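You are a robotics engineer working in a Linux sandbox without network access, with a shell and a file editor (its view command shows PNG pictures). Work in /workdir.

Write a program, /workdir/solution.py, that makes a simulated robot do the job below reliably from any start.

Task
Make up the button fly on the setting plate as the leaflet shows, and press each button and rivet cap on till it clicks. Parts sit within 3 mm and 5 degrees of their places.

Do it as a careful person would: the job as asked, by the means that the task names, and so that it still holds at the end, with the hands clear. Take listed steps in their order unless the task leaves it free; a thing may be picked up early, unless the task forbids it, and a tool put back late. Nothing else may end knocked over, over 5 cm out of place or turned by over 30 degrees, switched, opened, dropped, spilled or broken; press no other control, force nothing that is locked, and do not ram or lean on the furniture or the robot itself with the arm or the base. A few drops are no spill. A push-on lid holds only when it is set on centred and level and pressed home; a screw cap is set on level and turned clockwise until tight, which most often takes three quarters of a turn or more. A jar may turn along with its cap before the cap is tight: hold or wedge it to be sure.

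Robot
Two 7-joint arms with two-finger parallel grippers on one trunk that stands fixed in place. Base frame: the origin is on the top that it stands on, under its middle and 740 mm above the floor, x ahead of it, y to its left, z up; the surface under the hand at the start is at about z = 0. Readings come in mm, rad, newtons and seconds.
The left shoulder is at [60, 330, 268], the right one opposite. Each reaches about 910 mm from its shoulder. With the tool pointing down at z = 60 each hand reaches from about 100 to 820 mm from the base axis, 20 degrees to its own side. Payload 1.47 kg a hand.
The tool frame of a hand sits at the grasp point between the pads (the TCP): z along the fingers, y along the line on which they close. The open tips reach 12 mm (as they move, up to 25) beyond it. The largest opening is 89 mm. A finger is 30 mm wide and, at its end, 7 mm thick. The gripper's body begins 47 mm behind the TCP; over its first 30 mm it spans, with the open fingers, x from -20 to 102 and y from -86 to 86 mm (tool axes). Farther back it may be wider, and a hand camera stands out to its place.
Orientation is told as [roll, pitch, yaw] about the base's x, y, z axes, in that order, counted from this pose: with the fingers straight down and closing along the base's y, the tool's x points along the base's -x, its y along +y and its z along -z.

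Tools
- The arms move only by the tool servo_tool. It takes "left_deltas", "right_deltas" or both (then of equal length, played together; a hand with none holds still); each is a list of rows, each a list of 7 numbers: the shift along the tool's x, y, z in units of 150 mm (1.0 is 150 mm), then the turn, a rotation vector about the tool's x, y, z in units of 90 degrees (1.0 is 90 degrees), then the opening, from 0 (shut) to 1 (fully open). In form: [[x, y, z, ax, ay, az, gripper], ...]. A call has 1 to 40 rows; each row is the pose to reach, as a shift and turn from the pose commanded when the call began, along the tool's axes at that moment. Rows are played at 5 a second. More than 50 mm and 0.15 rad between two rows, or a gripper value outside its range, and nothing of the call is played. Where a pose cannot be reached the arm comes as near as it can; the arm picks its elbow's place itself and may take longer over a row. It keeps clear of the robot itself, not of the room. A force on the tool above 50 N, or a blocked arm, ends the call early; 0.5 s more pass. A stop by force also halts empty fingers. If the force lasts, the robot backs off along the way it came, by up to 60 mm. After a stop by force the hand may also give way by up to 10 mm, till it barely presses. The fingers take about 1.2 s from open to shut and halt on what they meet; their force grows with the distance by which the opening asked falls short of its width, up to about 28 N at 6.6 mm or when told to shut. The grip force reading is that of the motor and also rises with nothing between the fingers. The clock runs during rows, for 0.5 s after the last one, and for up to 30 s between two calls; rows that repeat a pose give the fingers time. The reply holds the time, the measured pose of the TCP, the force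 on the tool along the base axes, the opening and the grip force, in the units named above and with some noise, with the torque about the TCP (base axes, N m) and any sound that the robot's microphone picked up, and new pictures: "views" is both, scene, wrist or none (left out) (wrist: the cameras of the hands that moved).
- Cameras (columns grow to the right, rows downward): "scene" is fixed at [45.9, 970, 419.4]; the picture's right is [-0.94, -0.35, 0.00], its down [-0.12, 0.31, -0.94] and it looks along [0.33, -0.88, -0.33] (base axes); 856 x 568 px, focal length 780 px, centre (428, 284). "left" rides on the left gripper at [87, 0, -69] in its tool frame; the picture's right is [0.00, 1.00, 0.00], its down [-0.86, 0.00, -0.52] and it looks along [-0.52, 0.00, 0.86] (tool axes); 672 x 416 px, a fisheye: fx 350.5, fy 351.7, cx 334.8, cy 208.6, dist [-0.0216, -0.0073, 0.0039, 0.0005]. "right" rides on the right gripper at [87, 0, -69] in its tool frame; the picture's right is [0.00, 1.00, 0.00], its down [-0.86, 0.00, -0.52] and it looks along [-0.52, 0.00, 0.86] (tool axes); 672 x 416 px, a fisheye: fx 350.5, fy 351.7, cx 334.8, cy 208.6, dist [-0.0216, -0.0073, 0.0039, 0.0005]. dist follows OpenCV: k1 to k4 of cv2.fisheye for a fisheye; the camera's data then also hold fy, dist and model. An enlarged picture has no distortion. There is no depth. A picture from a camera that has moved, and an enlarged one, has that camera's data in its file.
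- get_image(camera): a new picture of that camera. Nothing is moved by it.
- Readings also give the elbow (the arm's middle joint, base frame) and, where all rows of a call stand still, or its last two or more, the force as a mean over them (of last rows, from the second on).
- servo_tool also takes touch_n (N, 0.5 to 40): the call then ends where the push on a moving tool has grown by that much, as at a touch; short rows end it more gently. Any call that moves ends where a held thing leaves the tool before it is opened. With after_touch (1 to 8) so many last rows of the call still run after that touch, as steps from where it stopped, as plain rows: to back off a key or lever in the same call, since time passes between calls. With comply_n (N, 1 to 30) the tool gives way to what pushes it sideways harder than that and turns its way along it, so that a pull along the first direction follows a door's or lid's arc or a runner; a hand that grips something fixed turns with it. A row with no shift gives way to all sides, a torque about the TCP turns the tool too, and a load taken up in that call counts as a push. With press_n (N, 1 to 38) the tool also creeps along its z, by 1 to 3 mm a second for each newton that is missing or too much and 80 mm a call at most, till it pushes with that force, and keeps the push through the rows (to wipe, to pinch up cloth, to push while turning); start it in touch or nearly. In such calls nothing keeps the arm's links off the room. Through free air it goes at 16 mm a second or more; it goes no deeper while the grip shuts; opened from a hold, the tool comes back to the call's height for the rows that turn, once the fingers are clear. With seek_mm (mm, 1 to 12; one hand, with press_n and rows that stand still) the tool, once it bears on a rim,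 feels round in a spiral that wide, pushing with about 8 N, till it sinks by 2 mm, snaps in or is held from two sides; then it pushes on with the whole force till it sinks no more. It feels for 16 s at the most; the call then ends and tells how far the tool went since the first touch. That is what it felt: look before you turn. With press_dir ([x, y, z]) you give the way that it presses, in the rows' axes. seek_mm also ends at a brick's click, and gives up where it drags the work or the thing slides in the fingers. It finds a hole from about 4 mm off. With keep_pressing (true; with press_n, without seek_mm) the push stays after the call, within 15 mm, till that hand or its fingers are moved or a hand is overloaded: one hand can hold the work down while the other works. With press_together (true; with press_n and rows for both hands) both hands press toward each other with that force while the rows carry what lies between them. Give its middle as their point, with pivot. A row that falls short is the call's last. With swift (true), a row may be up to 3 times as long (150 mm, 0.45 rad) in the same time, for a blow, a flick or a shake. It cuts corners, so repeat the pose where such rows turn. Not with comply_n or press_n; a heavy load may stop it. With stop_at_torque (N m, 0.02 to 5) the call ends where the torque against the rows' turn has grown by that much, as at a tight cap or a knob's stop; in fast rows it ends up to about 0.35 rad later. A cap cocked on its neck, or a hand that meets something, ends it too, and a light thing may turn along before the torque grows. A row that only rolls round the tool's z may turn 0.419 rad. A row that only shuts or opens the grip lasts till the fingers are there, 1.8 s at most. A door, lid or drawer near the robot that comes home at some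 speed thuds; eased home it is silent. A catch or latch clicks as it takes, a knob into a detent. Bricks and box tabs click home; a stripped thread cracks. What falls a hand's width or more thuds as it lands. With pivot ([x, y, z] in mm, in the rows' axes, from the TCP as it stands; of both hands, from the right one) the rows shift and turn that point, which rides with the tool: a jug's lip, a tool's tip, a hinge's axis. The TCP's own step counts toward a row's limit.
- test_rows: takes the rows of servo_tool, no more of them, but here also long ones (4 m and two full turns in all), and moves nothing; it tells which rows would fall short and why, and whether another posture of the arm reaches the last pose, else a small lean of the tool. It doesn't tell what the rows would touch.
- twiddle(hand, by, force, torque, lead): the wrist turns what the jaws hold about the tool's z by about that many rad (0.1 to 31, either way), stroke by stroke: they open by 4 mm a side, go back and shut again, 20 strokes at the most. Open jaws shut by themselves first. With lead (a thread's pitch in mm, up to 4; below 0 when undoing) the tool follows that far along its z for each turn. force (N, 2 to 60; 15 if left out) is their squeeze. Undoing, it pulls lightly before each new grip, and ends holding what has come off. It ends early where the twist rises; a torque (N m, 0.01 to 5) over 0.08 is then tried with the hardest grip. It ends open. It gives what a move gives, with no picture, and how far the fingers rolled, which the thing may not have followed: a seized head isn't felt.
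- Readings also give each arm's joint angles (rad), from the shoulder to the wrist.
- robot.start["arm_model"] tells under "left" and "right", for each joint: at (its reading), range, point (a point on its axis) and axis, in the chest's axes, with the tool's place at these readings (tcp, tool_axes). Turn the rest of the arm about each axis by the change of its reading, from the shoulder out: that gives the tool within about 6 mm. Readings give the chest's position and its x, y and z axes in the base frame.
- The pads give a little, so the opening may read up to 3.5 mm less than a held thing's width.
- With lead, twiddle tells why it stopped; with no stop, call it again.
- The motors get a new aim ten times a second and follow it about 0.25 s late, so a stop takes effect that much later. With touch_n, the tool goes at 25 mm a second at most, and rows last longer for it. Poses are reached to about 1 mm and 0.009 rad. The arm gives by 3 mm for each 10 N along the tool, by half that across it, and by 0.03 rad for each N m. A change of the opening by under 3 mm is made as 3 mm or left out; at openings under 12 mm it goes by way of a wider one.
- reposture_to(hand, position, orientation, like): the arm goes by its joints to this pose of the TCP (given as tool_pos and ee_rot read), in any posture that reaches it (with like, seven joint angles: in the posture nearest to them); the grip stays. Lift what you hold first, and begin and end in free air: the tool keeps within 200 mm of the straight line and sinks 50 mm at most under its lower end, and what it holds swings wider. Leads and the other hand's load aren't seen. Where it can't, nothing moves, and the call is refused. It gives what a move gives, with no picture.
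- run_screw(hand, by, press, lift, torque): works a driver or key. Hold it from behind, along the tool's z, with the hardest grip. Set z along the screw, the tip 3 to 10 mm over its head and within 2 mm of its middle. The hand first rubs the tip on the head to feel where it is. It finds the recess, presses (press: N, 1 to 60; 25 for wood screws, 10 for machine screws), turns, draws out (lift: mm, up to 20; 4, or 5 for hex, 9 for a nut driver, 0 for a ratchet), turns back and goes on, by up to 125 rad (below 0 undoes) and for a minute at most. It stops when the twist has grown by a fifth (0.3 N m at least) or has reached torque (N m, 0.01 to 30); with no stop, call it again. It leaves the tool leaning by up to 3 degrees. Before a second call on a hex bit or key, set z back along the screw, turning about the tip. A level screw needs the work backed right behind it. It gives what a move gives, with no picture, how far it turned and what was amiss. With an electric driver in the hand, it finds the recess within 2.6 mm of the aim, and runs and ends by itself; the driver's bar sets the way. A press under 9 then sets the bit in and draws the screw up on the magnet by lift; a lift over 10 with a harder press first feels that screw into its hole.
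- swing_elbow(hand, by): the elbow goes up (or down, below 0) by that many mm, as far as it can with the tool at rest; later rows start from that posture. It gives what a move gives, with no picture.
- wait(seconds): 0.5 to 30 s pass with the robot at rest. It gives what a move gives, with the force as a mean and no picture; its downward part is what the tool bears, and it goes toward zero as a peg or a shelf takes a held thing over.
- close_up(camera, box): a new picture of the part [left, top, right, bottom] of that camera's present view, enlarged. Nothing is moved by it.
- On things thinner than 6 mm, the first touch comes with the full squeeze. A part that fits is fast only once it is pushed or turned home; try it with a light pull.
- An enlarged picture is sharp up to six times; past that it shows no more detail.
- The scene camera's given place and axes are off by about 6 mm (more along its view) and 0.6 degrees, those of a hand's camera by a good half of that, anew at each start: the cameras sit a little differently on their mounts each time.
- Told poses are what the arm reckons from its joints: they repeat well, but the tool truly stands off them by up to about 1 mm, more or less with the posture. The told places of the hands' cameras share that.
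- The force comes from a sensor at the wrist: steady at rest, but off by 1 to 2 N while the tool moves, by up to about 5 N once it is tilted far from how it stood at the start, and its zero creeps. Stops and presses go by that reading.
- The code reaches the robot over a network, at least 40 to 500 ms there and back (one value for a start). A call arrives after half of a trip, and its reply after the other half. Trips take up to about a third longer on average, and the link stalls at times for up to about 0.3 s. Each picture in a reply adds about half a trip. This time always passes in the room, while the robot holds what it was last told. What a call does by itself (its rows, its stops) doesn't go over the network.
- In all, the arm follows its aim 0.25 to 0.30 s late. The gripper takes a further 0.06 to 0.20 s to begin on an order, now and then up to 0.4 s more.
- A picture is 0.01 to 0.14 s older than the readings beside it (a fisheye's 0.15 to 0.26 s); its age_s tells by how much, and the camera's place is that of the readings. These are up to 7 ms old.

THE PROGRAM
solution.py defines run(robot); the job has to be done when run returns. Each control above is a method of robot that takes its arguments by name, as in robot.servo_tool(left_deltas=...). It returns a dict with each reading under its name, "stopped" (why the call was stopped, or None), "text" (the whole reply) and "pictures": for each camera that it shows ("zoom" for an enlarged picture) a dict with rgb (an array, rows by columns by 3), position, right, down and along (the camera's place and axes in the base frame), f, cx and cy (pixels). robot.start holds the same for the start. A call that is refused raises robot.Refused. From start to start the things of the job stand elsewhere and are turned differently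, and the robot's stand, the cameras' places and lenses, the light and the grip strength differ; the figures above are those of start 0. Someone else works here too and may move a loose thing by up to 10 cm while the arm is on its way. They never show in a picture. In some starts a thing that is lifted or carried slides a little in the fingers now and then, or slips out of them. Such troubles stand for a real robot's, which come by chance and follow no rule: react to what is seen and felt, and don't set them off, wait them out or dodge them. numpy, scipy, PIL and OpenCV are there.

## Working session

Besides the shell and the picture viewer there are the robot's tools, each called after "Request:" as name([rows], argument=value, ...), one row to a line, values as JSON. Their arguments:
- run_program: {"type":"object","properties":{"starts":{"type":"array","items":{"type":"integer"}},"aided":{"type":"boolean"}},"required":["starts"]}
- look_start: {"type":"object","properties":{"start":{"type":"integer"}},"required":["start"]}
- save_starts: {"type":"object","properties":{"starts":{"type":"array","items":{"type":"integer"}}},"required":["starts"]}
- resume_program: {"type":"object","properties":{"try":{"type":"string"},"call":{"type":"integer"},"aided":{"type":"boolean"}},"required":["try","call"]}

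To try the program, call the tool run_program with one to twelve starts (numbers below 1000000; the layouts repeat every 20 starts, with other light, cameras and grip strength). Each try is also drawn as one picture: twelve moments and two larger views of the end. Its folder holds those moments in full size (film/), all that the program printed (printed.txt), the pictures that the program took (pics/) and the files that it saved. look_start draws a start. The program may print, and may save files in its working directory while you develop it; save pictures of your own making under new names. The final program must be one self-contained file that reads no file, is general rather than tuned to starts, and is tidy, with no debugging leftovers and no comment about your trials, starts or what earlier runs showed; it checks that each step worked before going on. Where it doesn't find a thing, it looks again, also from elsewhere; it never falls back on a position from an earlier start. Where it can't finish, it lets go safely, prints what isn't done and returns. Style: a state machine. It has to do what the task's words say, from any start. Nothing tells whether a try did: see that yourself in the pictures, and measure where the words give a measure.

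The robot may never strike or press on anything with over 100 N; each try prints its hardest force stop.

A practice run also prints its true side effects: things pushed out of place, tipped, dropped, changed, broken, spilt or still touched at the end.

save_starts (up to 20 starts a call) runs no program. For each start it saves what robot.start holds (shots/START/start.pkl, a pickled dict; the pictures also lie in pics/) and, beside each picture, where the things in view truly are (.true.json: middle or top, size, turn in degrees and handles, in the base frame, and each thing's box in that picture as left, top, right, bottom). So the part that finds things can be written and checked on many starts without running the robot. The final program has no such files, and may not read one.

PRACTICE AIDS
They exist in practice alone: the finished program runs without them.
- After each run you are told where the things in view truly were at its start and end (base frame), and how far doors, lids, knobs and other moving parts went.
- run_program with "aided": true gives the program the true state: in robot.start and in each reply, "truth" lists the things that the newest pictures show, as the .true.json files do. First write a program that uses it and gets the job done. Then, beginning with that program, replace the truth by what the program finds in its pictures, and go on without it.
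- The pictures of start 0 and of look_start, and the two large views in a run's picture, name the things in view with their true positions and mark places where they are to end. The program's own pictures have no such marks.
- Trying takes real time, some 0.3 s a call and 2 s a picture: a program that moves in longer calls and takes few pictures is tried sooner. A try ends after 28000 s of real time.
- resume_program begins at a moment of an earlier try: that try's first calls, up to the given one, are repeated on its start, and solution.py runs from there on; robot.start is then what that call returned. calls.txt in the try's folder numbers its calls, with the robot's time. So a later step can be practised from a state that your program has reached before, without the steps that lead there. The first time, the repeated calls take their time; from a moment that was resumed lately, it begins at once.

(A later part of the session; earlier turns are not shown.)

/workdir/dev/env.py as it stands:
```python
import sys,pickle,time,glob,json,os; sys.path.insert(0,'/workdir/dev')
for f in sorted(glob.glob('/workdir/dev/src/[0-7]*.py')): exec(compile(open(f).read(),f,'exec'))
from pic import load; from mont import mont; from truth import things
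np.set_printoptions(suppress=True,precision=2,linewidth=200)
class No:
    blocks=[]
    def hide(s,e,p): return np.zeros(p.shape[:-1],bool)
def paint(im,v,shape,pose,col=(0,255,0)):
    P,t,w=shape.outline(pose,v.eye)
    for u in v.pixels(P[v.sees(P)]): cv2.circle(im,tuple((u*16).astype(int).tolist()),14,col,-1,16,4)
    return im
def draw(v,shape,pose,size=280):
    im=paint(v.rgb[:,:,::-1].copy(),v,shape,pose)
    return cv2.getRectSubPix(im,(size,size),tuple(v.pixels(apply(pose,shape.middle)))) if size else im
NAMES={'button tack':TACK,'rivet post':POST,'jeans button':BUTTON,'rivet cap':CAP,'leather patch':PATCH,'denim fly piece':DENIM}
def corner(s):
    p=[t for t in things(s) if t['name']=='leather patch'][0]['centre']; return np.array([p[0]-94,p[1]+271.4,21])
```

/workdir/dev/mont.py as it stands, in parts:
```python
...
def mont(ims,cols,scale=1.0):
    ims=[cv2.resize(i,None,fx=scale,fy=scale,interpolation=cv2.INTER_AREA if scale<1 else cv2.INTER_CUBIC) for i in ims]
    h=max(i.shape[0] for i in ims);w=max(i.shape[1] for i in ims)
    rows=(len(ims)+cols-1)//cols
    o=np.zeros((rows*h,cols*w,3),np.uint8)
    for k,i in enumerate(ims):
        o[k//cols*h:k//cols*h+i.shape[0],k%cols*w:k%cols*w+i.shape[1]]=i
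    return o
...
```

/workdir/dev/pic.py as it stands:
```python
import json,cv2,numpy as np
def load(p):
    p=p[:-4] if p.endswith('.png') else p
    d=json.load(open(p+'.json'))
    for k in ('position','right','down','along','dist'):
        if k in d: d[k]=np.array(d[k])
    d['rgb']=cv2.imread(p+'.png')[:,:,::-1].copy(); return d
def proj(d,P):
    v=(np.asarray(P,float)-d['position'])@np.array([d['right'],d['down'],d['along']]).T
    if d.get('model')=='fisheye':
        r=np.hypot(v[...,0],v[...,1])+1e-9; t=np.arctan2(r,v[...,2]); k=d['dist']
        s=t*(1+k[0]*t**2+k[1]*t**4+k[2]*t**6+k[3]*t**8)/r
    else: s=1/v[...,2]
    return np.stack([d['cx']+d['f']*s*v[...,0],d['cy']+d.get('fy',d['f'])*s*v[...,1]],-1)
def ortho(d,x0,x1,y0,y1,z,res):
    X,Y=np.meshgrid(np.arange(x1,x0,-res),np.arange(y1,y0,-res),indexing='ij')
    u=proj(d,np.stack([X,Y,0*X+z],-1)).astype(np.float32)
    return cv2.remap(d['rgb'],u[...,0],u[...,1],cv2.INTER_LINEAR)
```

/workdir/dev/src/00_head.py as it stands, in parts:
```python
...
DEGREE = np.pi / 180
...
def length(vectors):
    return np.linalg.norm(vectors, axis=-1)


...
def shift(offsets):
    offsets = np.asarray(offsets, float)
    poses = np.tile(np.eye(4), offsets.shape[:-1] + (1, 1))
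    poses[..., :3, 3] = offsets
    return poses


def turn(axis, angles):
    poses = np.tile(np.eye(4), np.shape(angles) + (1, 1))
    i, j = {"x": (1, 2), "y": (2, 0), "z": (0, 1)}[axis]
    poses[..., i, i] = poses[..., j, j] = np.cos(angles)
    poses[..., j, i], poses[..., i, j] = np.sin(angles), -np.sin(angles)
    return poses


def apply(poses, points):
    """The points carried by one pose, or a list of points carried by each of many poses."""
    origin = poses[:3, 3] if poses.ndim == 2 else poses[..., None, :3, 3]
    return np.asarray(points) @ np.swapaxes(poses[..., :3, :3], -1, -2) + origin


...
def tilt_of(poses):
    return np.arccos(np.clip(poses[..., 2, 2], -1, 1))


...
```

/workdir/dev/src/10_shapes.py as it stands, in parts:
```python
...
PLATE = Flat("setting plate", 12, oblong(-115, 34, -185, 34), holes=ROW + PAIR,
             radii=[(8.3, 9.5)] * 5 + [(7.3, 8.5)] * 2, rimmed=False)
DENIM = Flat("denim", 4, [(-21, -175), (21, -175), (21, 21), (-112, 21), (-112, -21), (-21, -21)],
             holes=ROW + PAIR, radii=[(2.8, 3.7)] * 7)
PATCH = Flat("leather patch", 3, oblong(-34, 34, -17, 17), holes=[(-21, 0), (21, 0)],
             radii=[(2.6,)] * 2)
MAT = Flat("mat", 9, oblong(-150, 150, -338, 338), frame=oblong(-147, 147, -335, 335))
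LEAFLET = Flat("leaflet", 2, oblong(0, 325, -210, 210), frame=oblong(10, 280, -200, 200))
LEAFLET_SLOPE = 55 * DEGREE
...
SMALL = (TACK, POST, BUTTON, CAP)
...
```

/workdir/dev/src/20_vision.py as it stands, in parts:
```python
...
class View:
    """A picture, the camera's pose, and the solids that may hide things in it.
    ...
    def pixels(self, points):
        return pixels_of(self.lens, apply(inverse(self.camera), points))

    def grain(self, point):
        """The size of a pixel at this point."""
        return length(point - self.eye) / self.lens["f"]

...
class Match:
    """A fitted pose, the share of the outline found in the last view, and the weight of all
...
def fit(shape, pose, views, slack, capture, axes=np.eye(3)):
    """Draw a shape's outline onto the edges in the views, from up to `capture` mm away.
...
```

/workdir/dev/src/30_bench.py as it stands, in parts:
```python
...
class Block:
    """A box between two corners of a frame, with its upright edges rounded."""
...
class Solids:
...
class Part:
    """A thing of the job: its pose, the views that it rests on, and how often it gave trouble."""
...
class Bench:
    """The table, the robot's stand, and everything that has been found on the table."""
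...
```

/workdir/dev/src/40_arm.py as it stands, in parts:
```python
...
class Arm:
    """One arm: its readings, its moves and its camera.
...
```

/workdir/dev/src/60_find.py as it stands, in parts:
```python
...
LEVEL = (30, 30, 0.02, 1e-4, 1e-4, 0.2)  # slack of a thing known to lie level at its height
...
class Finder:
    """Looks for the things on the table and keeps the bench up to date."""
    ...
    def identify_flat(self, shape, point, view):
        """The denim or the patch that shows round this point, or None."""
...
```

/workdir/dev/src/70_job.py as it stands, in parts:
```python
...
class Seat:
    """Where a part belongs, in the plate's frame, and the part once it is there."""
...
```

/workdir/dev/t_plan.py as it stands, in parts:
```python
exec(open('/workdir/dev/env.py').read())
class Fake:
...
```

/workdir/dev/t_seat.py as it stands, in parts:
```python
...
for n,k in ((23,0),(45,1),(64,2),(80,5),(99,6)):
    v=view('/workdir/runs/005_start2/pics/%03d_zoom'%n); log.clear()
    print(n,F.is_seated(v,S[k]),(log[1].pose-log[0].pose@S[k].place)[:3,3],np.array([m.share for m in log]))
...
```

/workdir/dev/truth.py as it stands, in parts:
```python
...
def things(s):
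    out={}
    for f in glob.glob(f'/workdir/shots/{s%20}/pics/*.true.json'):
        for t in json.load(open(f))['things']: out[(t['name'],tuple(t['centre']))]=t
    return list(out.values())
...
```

```bash
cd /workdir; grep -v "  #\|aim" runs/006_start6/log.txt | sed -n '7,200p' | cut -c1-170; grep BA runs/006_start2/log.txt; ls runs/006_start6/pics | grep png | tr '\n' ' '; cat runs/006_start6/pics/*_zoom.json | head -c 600
```

```text
  85.7 CALIBRATE real 129
 134.7      BA [-0.58 -1.66  1.94  0.68  0.17 -0.03  0.45  0.03  0.87] rms 0.060 max 0.12 n 108
 134.7      find_furniture [right [. [334.9 207.5 394.6] z[ 0.211  0.119 -0.97 ] 0.0]] -> True (19.7s)
 134.7 SEARCH real 188
 157.2      identify_flat [leather patch [414.99 -47.51  10.  ] v16] -> leather patch[411.79 -42.    20.18]/1 s=0.78 e=86 (0.1s)
 157.2      identify [[354.89 -72.27  10.  ] [v17] brass] -> button[353.55 -67.29  14.3 ]/0 s=0.63 e=50 (1.3s)
 157.2      identify [[259.81  -4.39  10.  ] [v18] brass] -> button[260.19  -0.09  14.3 ]/0 s=0.60 e=32 (0.5s)
 157.2      identify [[464.78  18.86  10.  ] [v19] copper] -> rivet post[474.1   14.91   3.21]/109 s=0.69 e=23 (1.6s)
 157.2      identify [[457.56 195.85  10.  ] [v20] copper] -> rivet post[457.04 195.72  16.  ]/0 s=0.70 e=26 (0.9s)
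 157.2      identify [[392.87 -55.23  10.  ] [v21] copper] -> rivet post[391.5  -45.39  14.99]/147 s=0.50 e=8 (0.4s)
 157.2      identify [[416.86 -50.2   10.  ] [v22] steel] -> None (0.4s)
 157.2      identify [[392.83 -24.23  10.  ] [v17] copper] -> rivet post[391.7  -21.43  12.49]/116 s=0.53 e=7 (0.4s)
 157.2      identify [[410.81 -10.21  10.  ] [v19] copper] -> None (0.5s)
 157.2      identify [[433.83 -26.18  10.  ] [v23] copper] -> rivet post[418.89  -7.12  23.49]/111 s=0.58 e=16 (0.6s)
 157.2      identify [[480.84 -35.12  10.  ] [v19] steel] -> tack[492.03 -31.31   8.09]/56 s=0.55 e=13 (0.2s)
 157.2      identify [[484.65 122.88  10.  ] [v20] steel] -> None (0.2s)
 157.2      identify [[193.68  97.53  10.  ] [v24] steel] -> None (0.4s)
 157.2      identify [[500.62 146.9   10.  ] [v20] steel] -> tack[488.11 148.62  19.35]/57 s=0.57 e=15 (0.2s)
 157.2      identify [[157.49 254.49  10.  ] [v25] steel] -> tack[164.29 246.51   3.26]/121 s=0.53 e=6 (0.3s)
 157.2      identify [[484.7   85.88  10.  ] [v19] steel] -> tack[494.65  89.96   8.08]/57 s=0.54 e=12 (0.2s)
 157.2      identify [[484.61 154.88  10.  ] [v20] steel] -> tack[495.9  147.32   8.1 ]/58 s=0.56 e=14 (0.2s)
 157.2      identify [[158.67 108.49  10.  ] [v24] steel] -> None (0.4s)
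 157.2      identify [[191.55 208.53  10.  ] [v26] steel] -> None (0.4s)
 157.2      _scan [left .] -> v15 (25.0s)
 172.3      identify [[395.7  336.57  10.  ] [v28] steel] -> None (0.2s)
 172.3      identify [[303.55 456.46  10.  ] [v29] steel] -> None (0.2s)
 172.3      identify [[395.65 376.57  10.  ] [v30] steel] -> None (0.2s)
 172.3      identify [[395.6  416.57  10.  ] [v30] steel] -> None (0.2s)
 172.3      identify [[396.75 295.57  10.  ] [v31] steel] -> None (0.2s)
 172.3      identify [[377.58 435.55  10.  ] [v32] steel] -> tack[369.57 428.37  14.92]/88 s=0.53 e=12 (0.2s)
 172.3      identify [[350.58 436.52  10.  ] [v32] steel] -> None (0.2s)
 172.3      _scan [left .] -> v27 (7.0s)
 179.4      identify [[ 375.1  -112.49   10.  ] [v34] brass] -> button[ 371.54 -110.33   14.3 ]/0 s=0.64 e=49 (0.3s)
 179.4      identify [[ 428.12 -130.43   10.  ] [v34] brass] -> button[ 423.61 -128.03   14.3 ]/0 s=0.65 e=52 (0.3s)
 179.4      identify [[457.07 -87.39  10.  ] [v35] brass] -> button[451.11 -85.76  14.3 ]/0 s=0.69 e=62 (0.6s)
 179.4      identify [[  73.15 -149.86   10.  ] [v36] steel] -> tack[  68.95 -155.62    6.  ]/0 s=0.73 e=32 (0.0s)
 179.4      identify [[ 383.18 -180.48   10.  ] [v37] copper] -> rivet cap[ 384.61 -182.      6.57]/92 s=0.71 e=29 (0.8s)
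 179.4      identify [[153.05 -66.76  10.  ] [v38] copper] -> rivet cap[152.12 -68.93   3.5 ]/0 s=0.74 e=53 (0.1s)
 179.4      _scan [left .] -> v33 (8.4s)
 186.9      _scan [left .] -> v39 (1.1s)
 191.7      identify_flat [denim [371.37 397.21  10.  ] v41] -> denim[348.39 370.32  13.67]/5 s=0.69 e=170 (0.3s)
 191.7      _scan [left .] -> v40 (2.2s)
 191.7 FOUND leather patch[411.79 -42.    20.18]/1
 191.7 FOUND button[353.55 -67.29  14.3 ]/0
 191.7 FOUND button[260.19  -0.09  14.3 ]/0
 191.7 FOUND rivet post[474.1   14.91   3.21]/109
 191.7 FOUND rivet post[457.04 195.72  16.  ]/0
 191.7 FOUND rivet post[391.5  -45.39  14.99]/147
 191.7 FOUND rivet post[391.7  -21.43  12.49]/116
 191.7 FOUND rivet post[418.89  -7.12  23.49]/111
 191.7 FOUND tack[492.03 -31.31   8.09]/56
 191.7 FOUND tack[488.11 148.62  19.35]/57
 191.7 FOUND tack[164.29 246.51   3.26]/121
 191.7 FOUND tack[494.65  89.96   8.08]/57
 191.7 FOUND tack[369.57 428.37  14.92]/88
 191.7 FOUND button[ 371.54 -110.33   14.3 ]/0
 191.7 FOUND button[ 423.61 -128.03   14.3 ]/0
 191.7 FOUND button[451.11 -85.76  14.3 ]/0
 191.7 FOUND tack[  68.95 -155.62    6.  ]/0
 191.7 FOUND rivet cap[ 384.61 -182.      6.57]/92
 191.7 FOUND rivet cap[152.12 -68.93   3.5 ]/0
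 191.7 FOUND denim[348.39 370.32  13.67]/5
 119.8      BA [ 2.64 -1.98 -1.55  0.48 -0.2  -0.08 -0.5   1.57 -1.08] rms 0.119 max 0.22 n 105
 175.7      BA [-0.87  0.99  0.76  2.59  0.14 -1.57  0.22 -0.2   1.74] rms 0.078 max 0.15 n 105
 291.9   SETBACK search no free way for the left arm
000_left.png 000_right.png 000_scene.png 008_right.png 012_right.png 020_zoom.png 024_zoom.png 027_zoom.png 031_zoom.png 035_zoom.png 044_zoom.png 048_zoom.png 051_zoom.png 055_zoom.png 058_zoom.png 062_left.png 063_zoom.png 064_zoom.png 065_zoom.png 066_zoom.png 067_zoom.png 068_zoom.png 069_zoom.png 070_zoom.png 072_zoom.png 073_zoom.png 074_zoom.png 077_left.png 078_zoom.png 079_zoom.png 080_zoom.png 081_zoom.png 083_zoom.png 086_left.png 087_zoom.png 088_zoom.png 089_zoom.png 090_zoom.png 091_zoom.png 095_left.png 098_left.png 099_zoom.png {"position": [294.2, 103.3, 233.1], "right": [-0.866, -0.4999, 0.0005], "down": [-0.4629, 0.8023, 0.3769], "along": [-0.1888, 0.3262, -0.9263], "f": 580.7, "cx": 452.5, "cy": 430.3, "age_s": 0.189}{"position": [350.2, 151.6, 339.0], "right": [-0.0007, -1.0, -0.0031], "down": [-0.9272, -0.0006, 0.3744], "along": [-0.3744, 0.0032, -0.9272], "f": 1004.8, "cx": 333.4, "cy": 478.2, "age_s": 0.188}{"position": [295.1, 200.4, 232.5], "right": [0.865, -0.5018, -0.0014], "down": [-0.4639, -0.8008, 0.3788], "along": [-0.1912, -0.327, -0.9255], "f": 603.1, "cx": 351.0, "cy": 492.5, "age_s": 0.194}{"posit
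```

```bash
cd /workdir && cat > dev/replay.py <<'EOF'
exec(open('/workdir/dev/env.py').read())
SH={s.name:s for s in (*SMALL,PLATE,DENIM,PATCH,MAT,LEAFLET)}
def loadall(p):
    out=[]
    with open(p,'rb') as f:
        while True:
            try: out.append(pickle.load(f))
            except EOFError: return out
class Run:
    def __init__(s,d):
        s.d=d=glob.glob('/workdir/runs/'+d)[0]; s.start=int(d.split('start')[1].split('_')[0]); s.V={v[0]:v for v in loadall(d+'/views.pkl')}; s.E=loadall(d+'/events.pkl')
        s.pics=[(f[:-5],json.load(open(f))) for f in sorted(glob.glob(d+'/pics/*.json')) if 'true' not in f]
    def file(s,n):
        m=s.V[n][1]; key=lambda j:np.r_[j['position'],j['f'],j['cx'],j['cy'],100*np.array(j['along'])]
        return min(s.pics,key=lambda p:abs(key(p[1])-key(m)).sum())[0]
    @functools.lru_cache(maxsize=6)
    def view(s,n):
        _,m,cam,scr=s.V[n]; d=dict(m); d['rgb']=cv2.imread(s.file(n)+'.png')[:,:,::-1].copy()
        v=View(d,cam,Solids(s.obj(scr))); v.rgb=d['rgb']; v.n=n; v.picture=d; return v
    def obj(s,x):
        if isinstance(x,list): return [s.obj(y) for y in x]
        if not isinstance(x,tuple): return x
        k=x[0]
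        if k=='View': return s.view(x[1])
        if k=='Shape': return SH[x[1]]
        if k=='Block': b=Block.__new__(Block); b.to_own,b.half,b.rounding=x[1:]; return b
        if k=='Part': p=Part(SH[x[1]],x[2]); p.vn=x[3]; return p
        if k=='Match': return Match(SH[x[1]],*x[2:])
        if k=='Seat': q=Seat(SH[x[1]],(0,0),0); q.place=x[2]; return q
        if k=='Arm': a=Arm.__new__(Arm); vars(a).update(x[1]); return a
    def bench(s,e):
        b=Bench(np.array([[60,330,268],[60,-330,268.]])); vars(b).update({k:s.obj(v) for k,v in e[2].items() if k not in('fixed','bounds')}); return b
    def events(s,name): return [e for e in s.E if e[0]==name]
    def truth(s,point):
        t=min([t for t in things(s.start) if t['name'] in NAMES],key=lambda t:length((np.array(t['centre'])-point)[:2]))
        return t,length((np.array(t['centre'])-point)[:2])
def short(m): return 'None' if m is None else '%s%s/%.0f s=%.2f e=%.0f'%(m.shape.name,apply(m.pose,m.shape.middle).round(1),tilt_of(m.pose)/DEGREE,m.share,m.evidence)
def label(im,t,y=14): cv2.putText(im,t,(2,y),0,0.45,(0,0,0),3,16); cv2.putText(im,t,(2,y),0,0.45,(0,255,255),1,16); return im
EOF
cat > dev/t_furn.py <<'EOF'
exec(open('/workdir/dev/replay.py').read())
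out=[]
for d in ('006_start2','006_start6'):
    r=Run(d); v=r.view(1); c=corner(r.start); im=v.rgb[:,:,::-1].copy()
    for sh,p in ((PLATE,shift(c)),(MAT,shift(c+(-6,-73,-12))),(LEAFLET,shift(c+(165,-65,-19))@turn('y',-LEAFLET_SLOPE))):
        m=fit(sh,p,[v],LEVEL,4); print(short(m))
        if d[-1]=='2': paint(im,v,sh,m.pose)
    out.append(im)
cv2.imwrite('/workdir/dev/m1.png',mont(out,1,1.8))
EOF
python dev/t_furn.py
```

```text
setting plate[275.1 153.9  21. ]/0 s=0.67 e=135
mat[309.2 157.7   9. ]/0 s=0.61 e=154
leaflet[576.4 165.4 135.1]/55 s=0.48 e=21
setting plate[272.4 156.8  21. ]/0 s=0.69 e=144
mat[307.3 160.2   9. ]/0 s=0.67 e=199
leaflet[577.3 158.9 135.1]/55 s=0.37 e=-8
```

View /workdir/dev/m1.png

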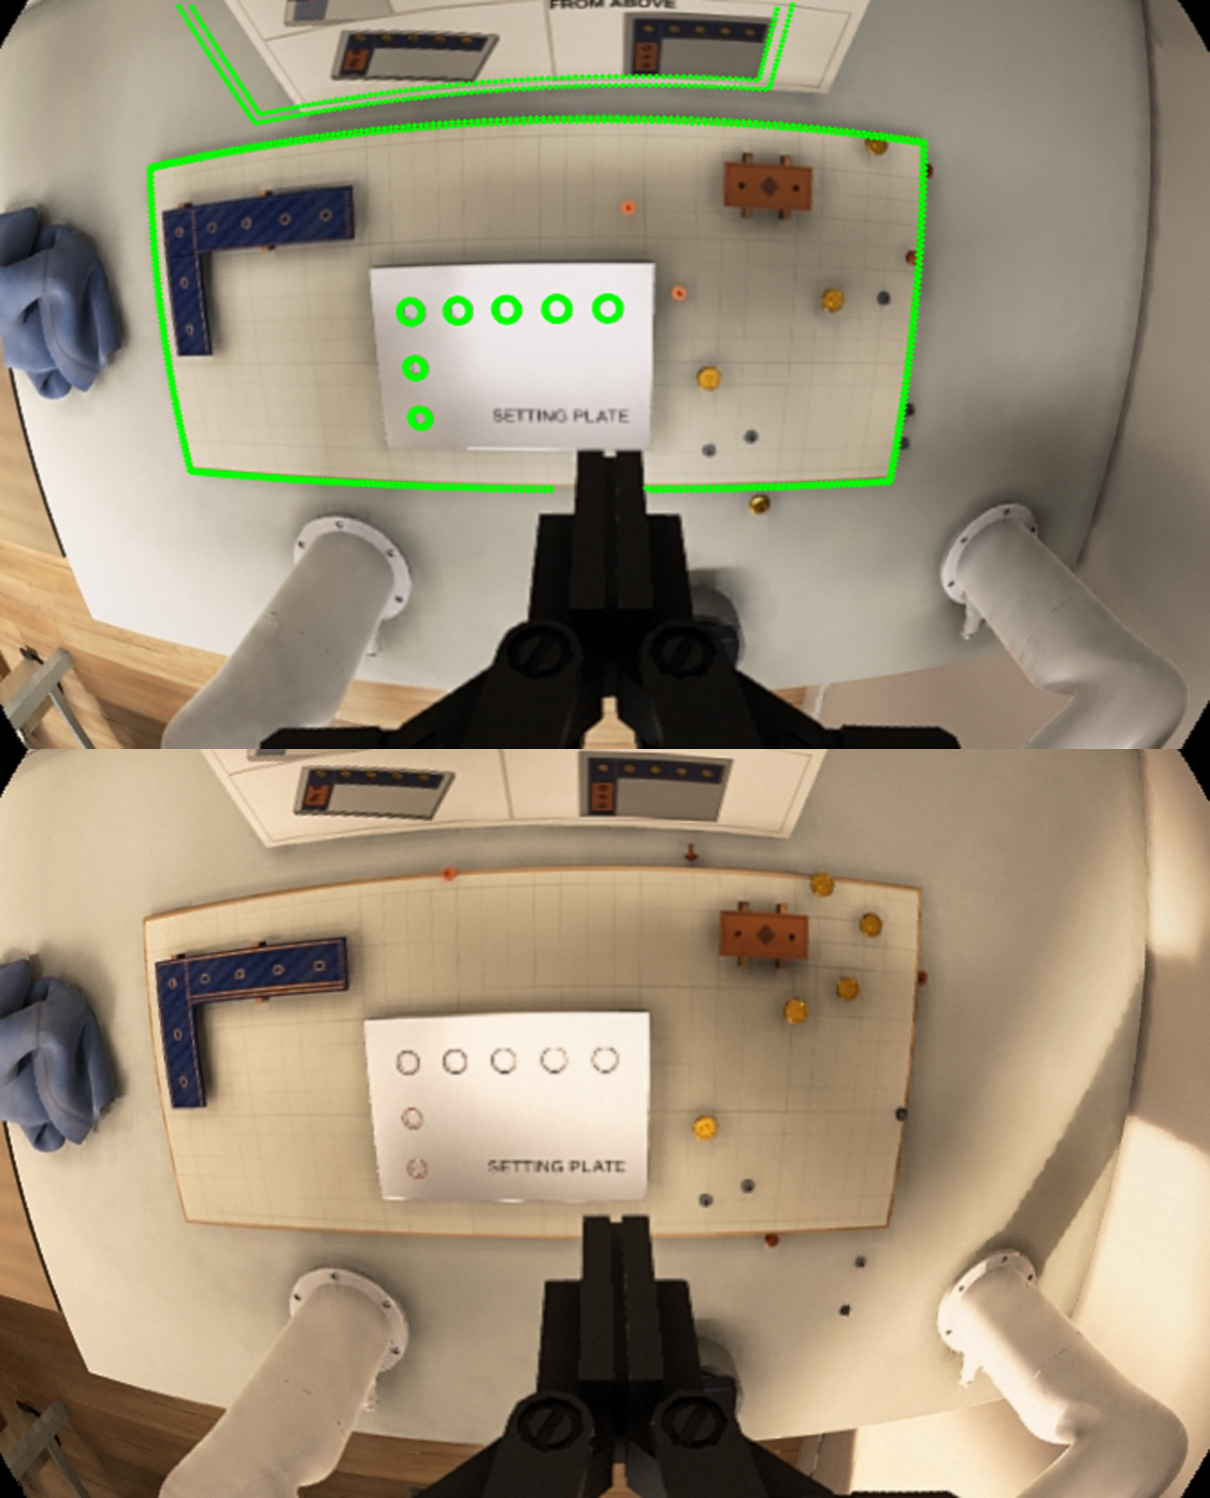

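```bash
cd /workdir && cat > dev/t_ids.py <<'EOF'
exec(open('/workdir/dev/replay.py').read())
out=[]
for d in sys.argv[1:]:
    r=Run(d)
    for e in r.events('identify'):
        pt,vs,metal=r.obj(e[1])[:3]; m=r.obj(e[3]); v=vs[-1]; t,dist=r.truth(pt)
        if m is None and dist>12: continue
        im=v.rgb[:,:,::-1].copy()
        if m: paint(im,v,m.shape,m.pose); pt=apply(m.pose,m.shape.middle)
        n=int(44/v.grain(pt)); im=cv2.resize(cv2.getRectSubPix(im,(n,n),tuple(v.pixels(pt))),(190,190),interpolation=cv2.INTER_AREA)
        out.append(label(label(im,'v%d %s'%(v.n,'%.2f %.0f'%(m.share,m.evidence) if m else 'None')),t['name'] if dist<12 else '-',184))
cv2.imwrite('/workdir/dev/m1.png',mont(out[:63],9))
EOF
python dev/t_ids.py 006_start6 006_start2
cat > dev/t_flat.py <<'EOF'
exec(open('/workdir/dev/replay.py').read())
out=[]
for d in sys.argv[1:]:
    r=Run(d)
    for e in r.events('identify_flat'):
        sh,pt,v=r.obj(e[1]); F=Finder(r.bench(e),None); m=F.identify_flat(sh,pt,v); print(d,short(m))
        im=v.rgb[:,:,::-1].copy()
        if m: paint(im,v,sh,m.pose)
        out.append(im)
cv2.imwrite('/workdir/dev/m2.png',mont(out[:6],3 if len(out)>4 else 2))
EOF
python dev/t_flat.py 006_start6 006_start2
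```

```text
006_start6 leather patch[411.8 -42.   20.2]/1 s=0.78 e=86
006_start6 denim[348.4 370.3  13.7]/5 s=0.69 e=170
006_start2 leather patch[413.6 -41.1  20.5]/1 s=0.87 e=106
006_start2 denim[350.6 372.8  23.9]/2 s=0.77 e=185
006_start2 None
006_start2 None
```

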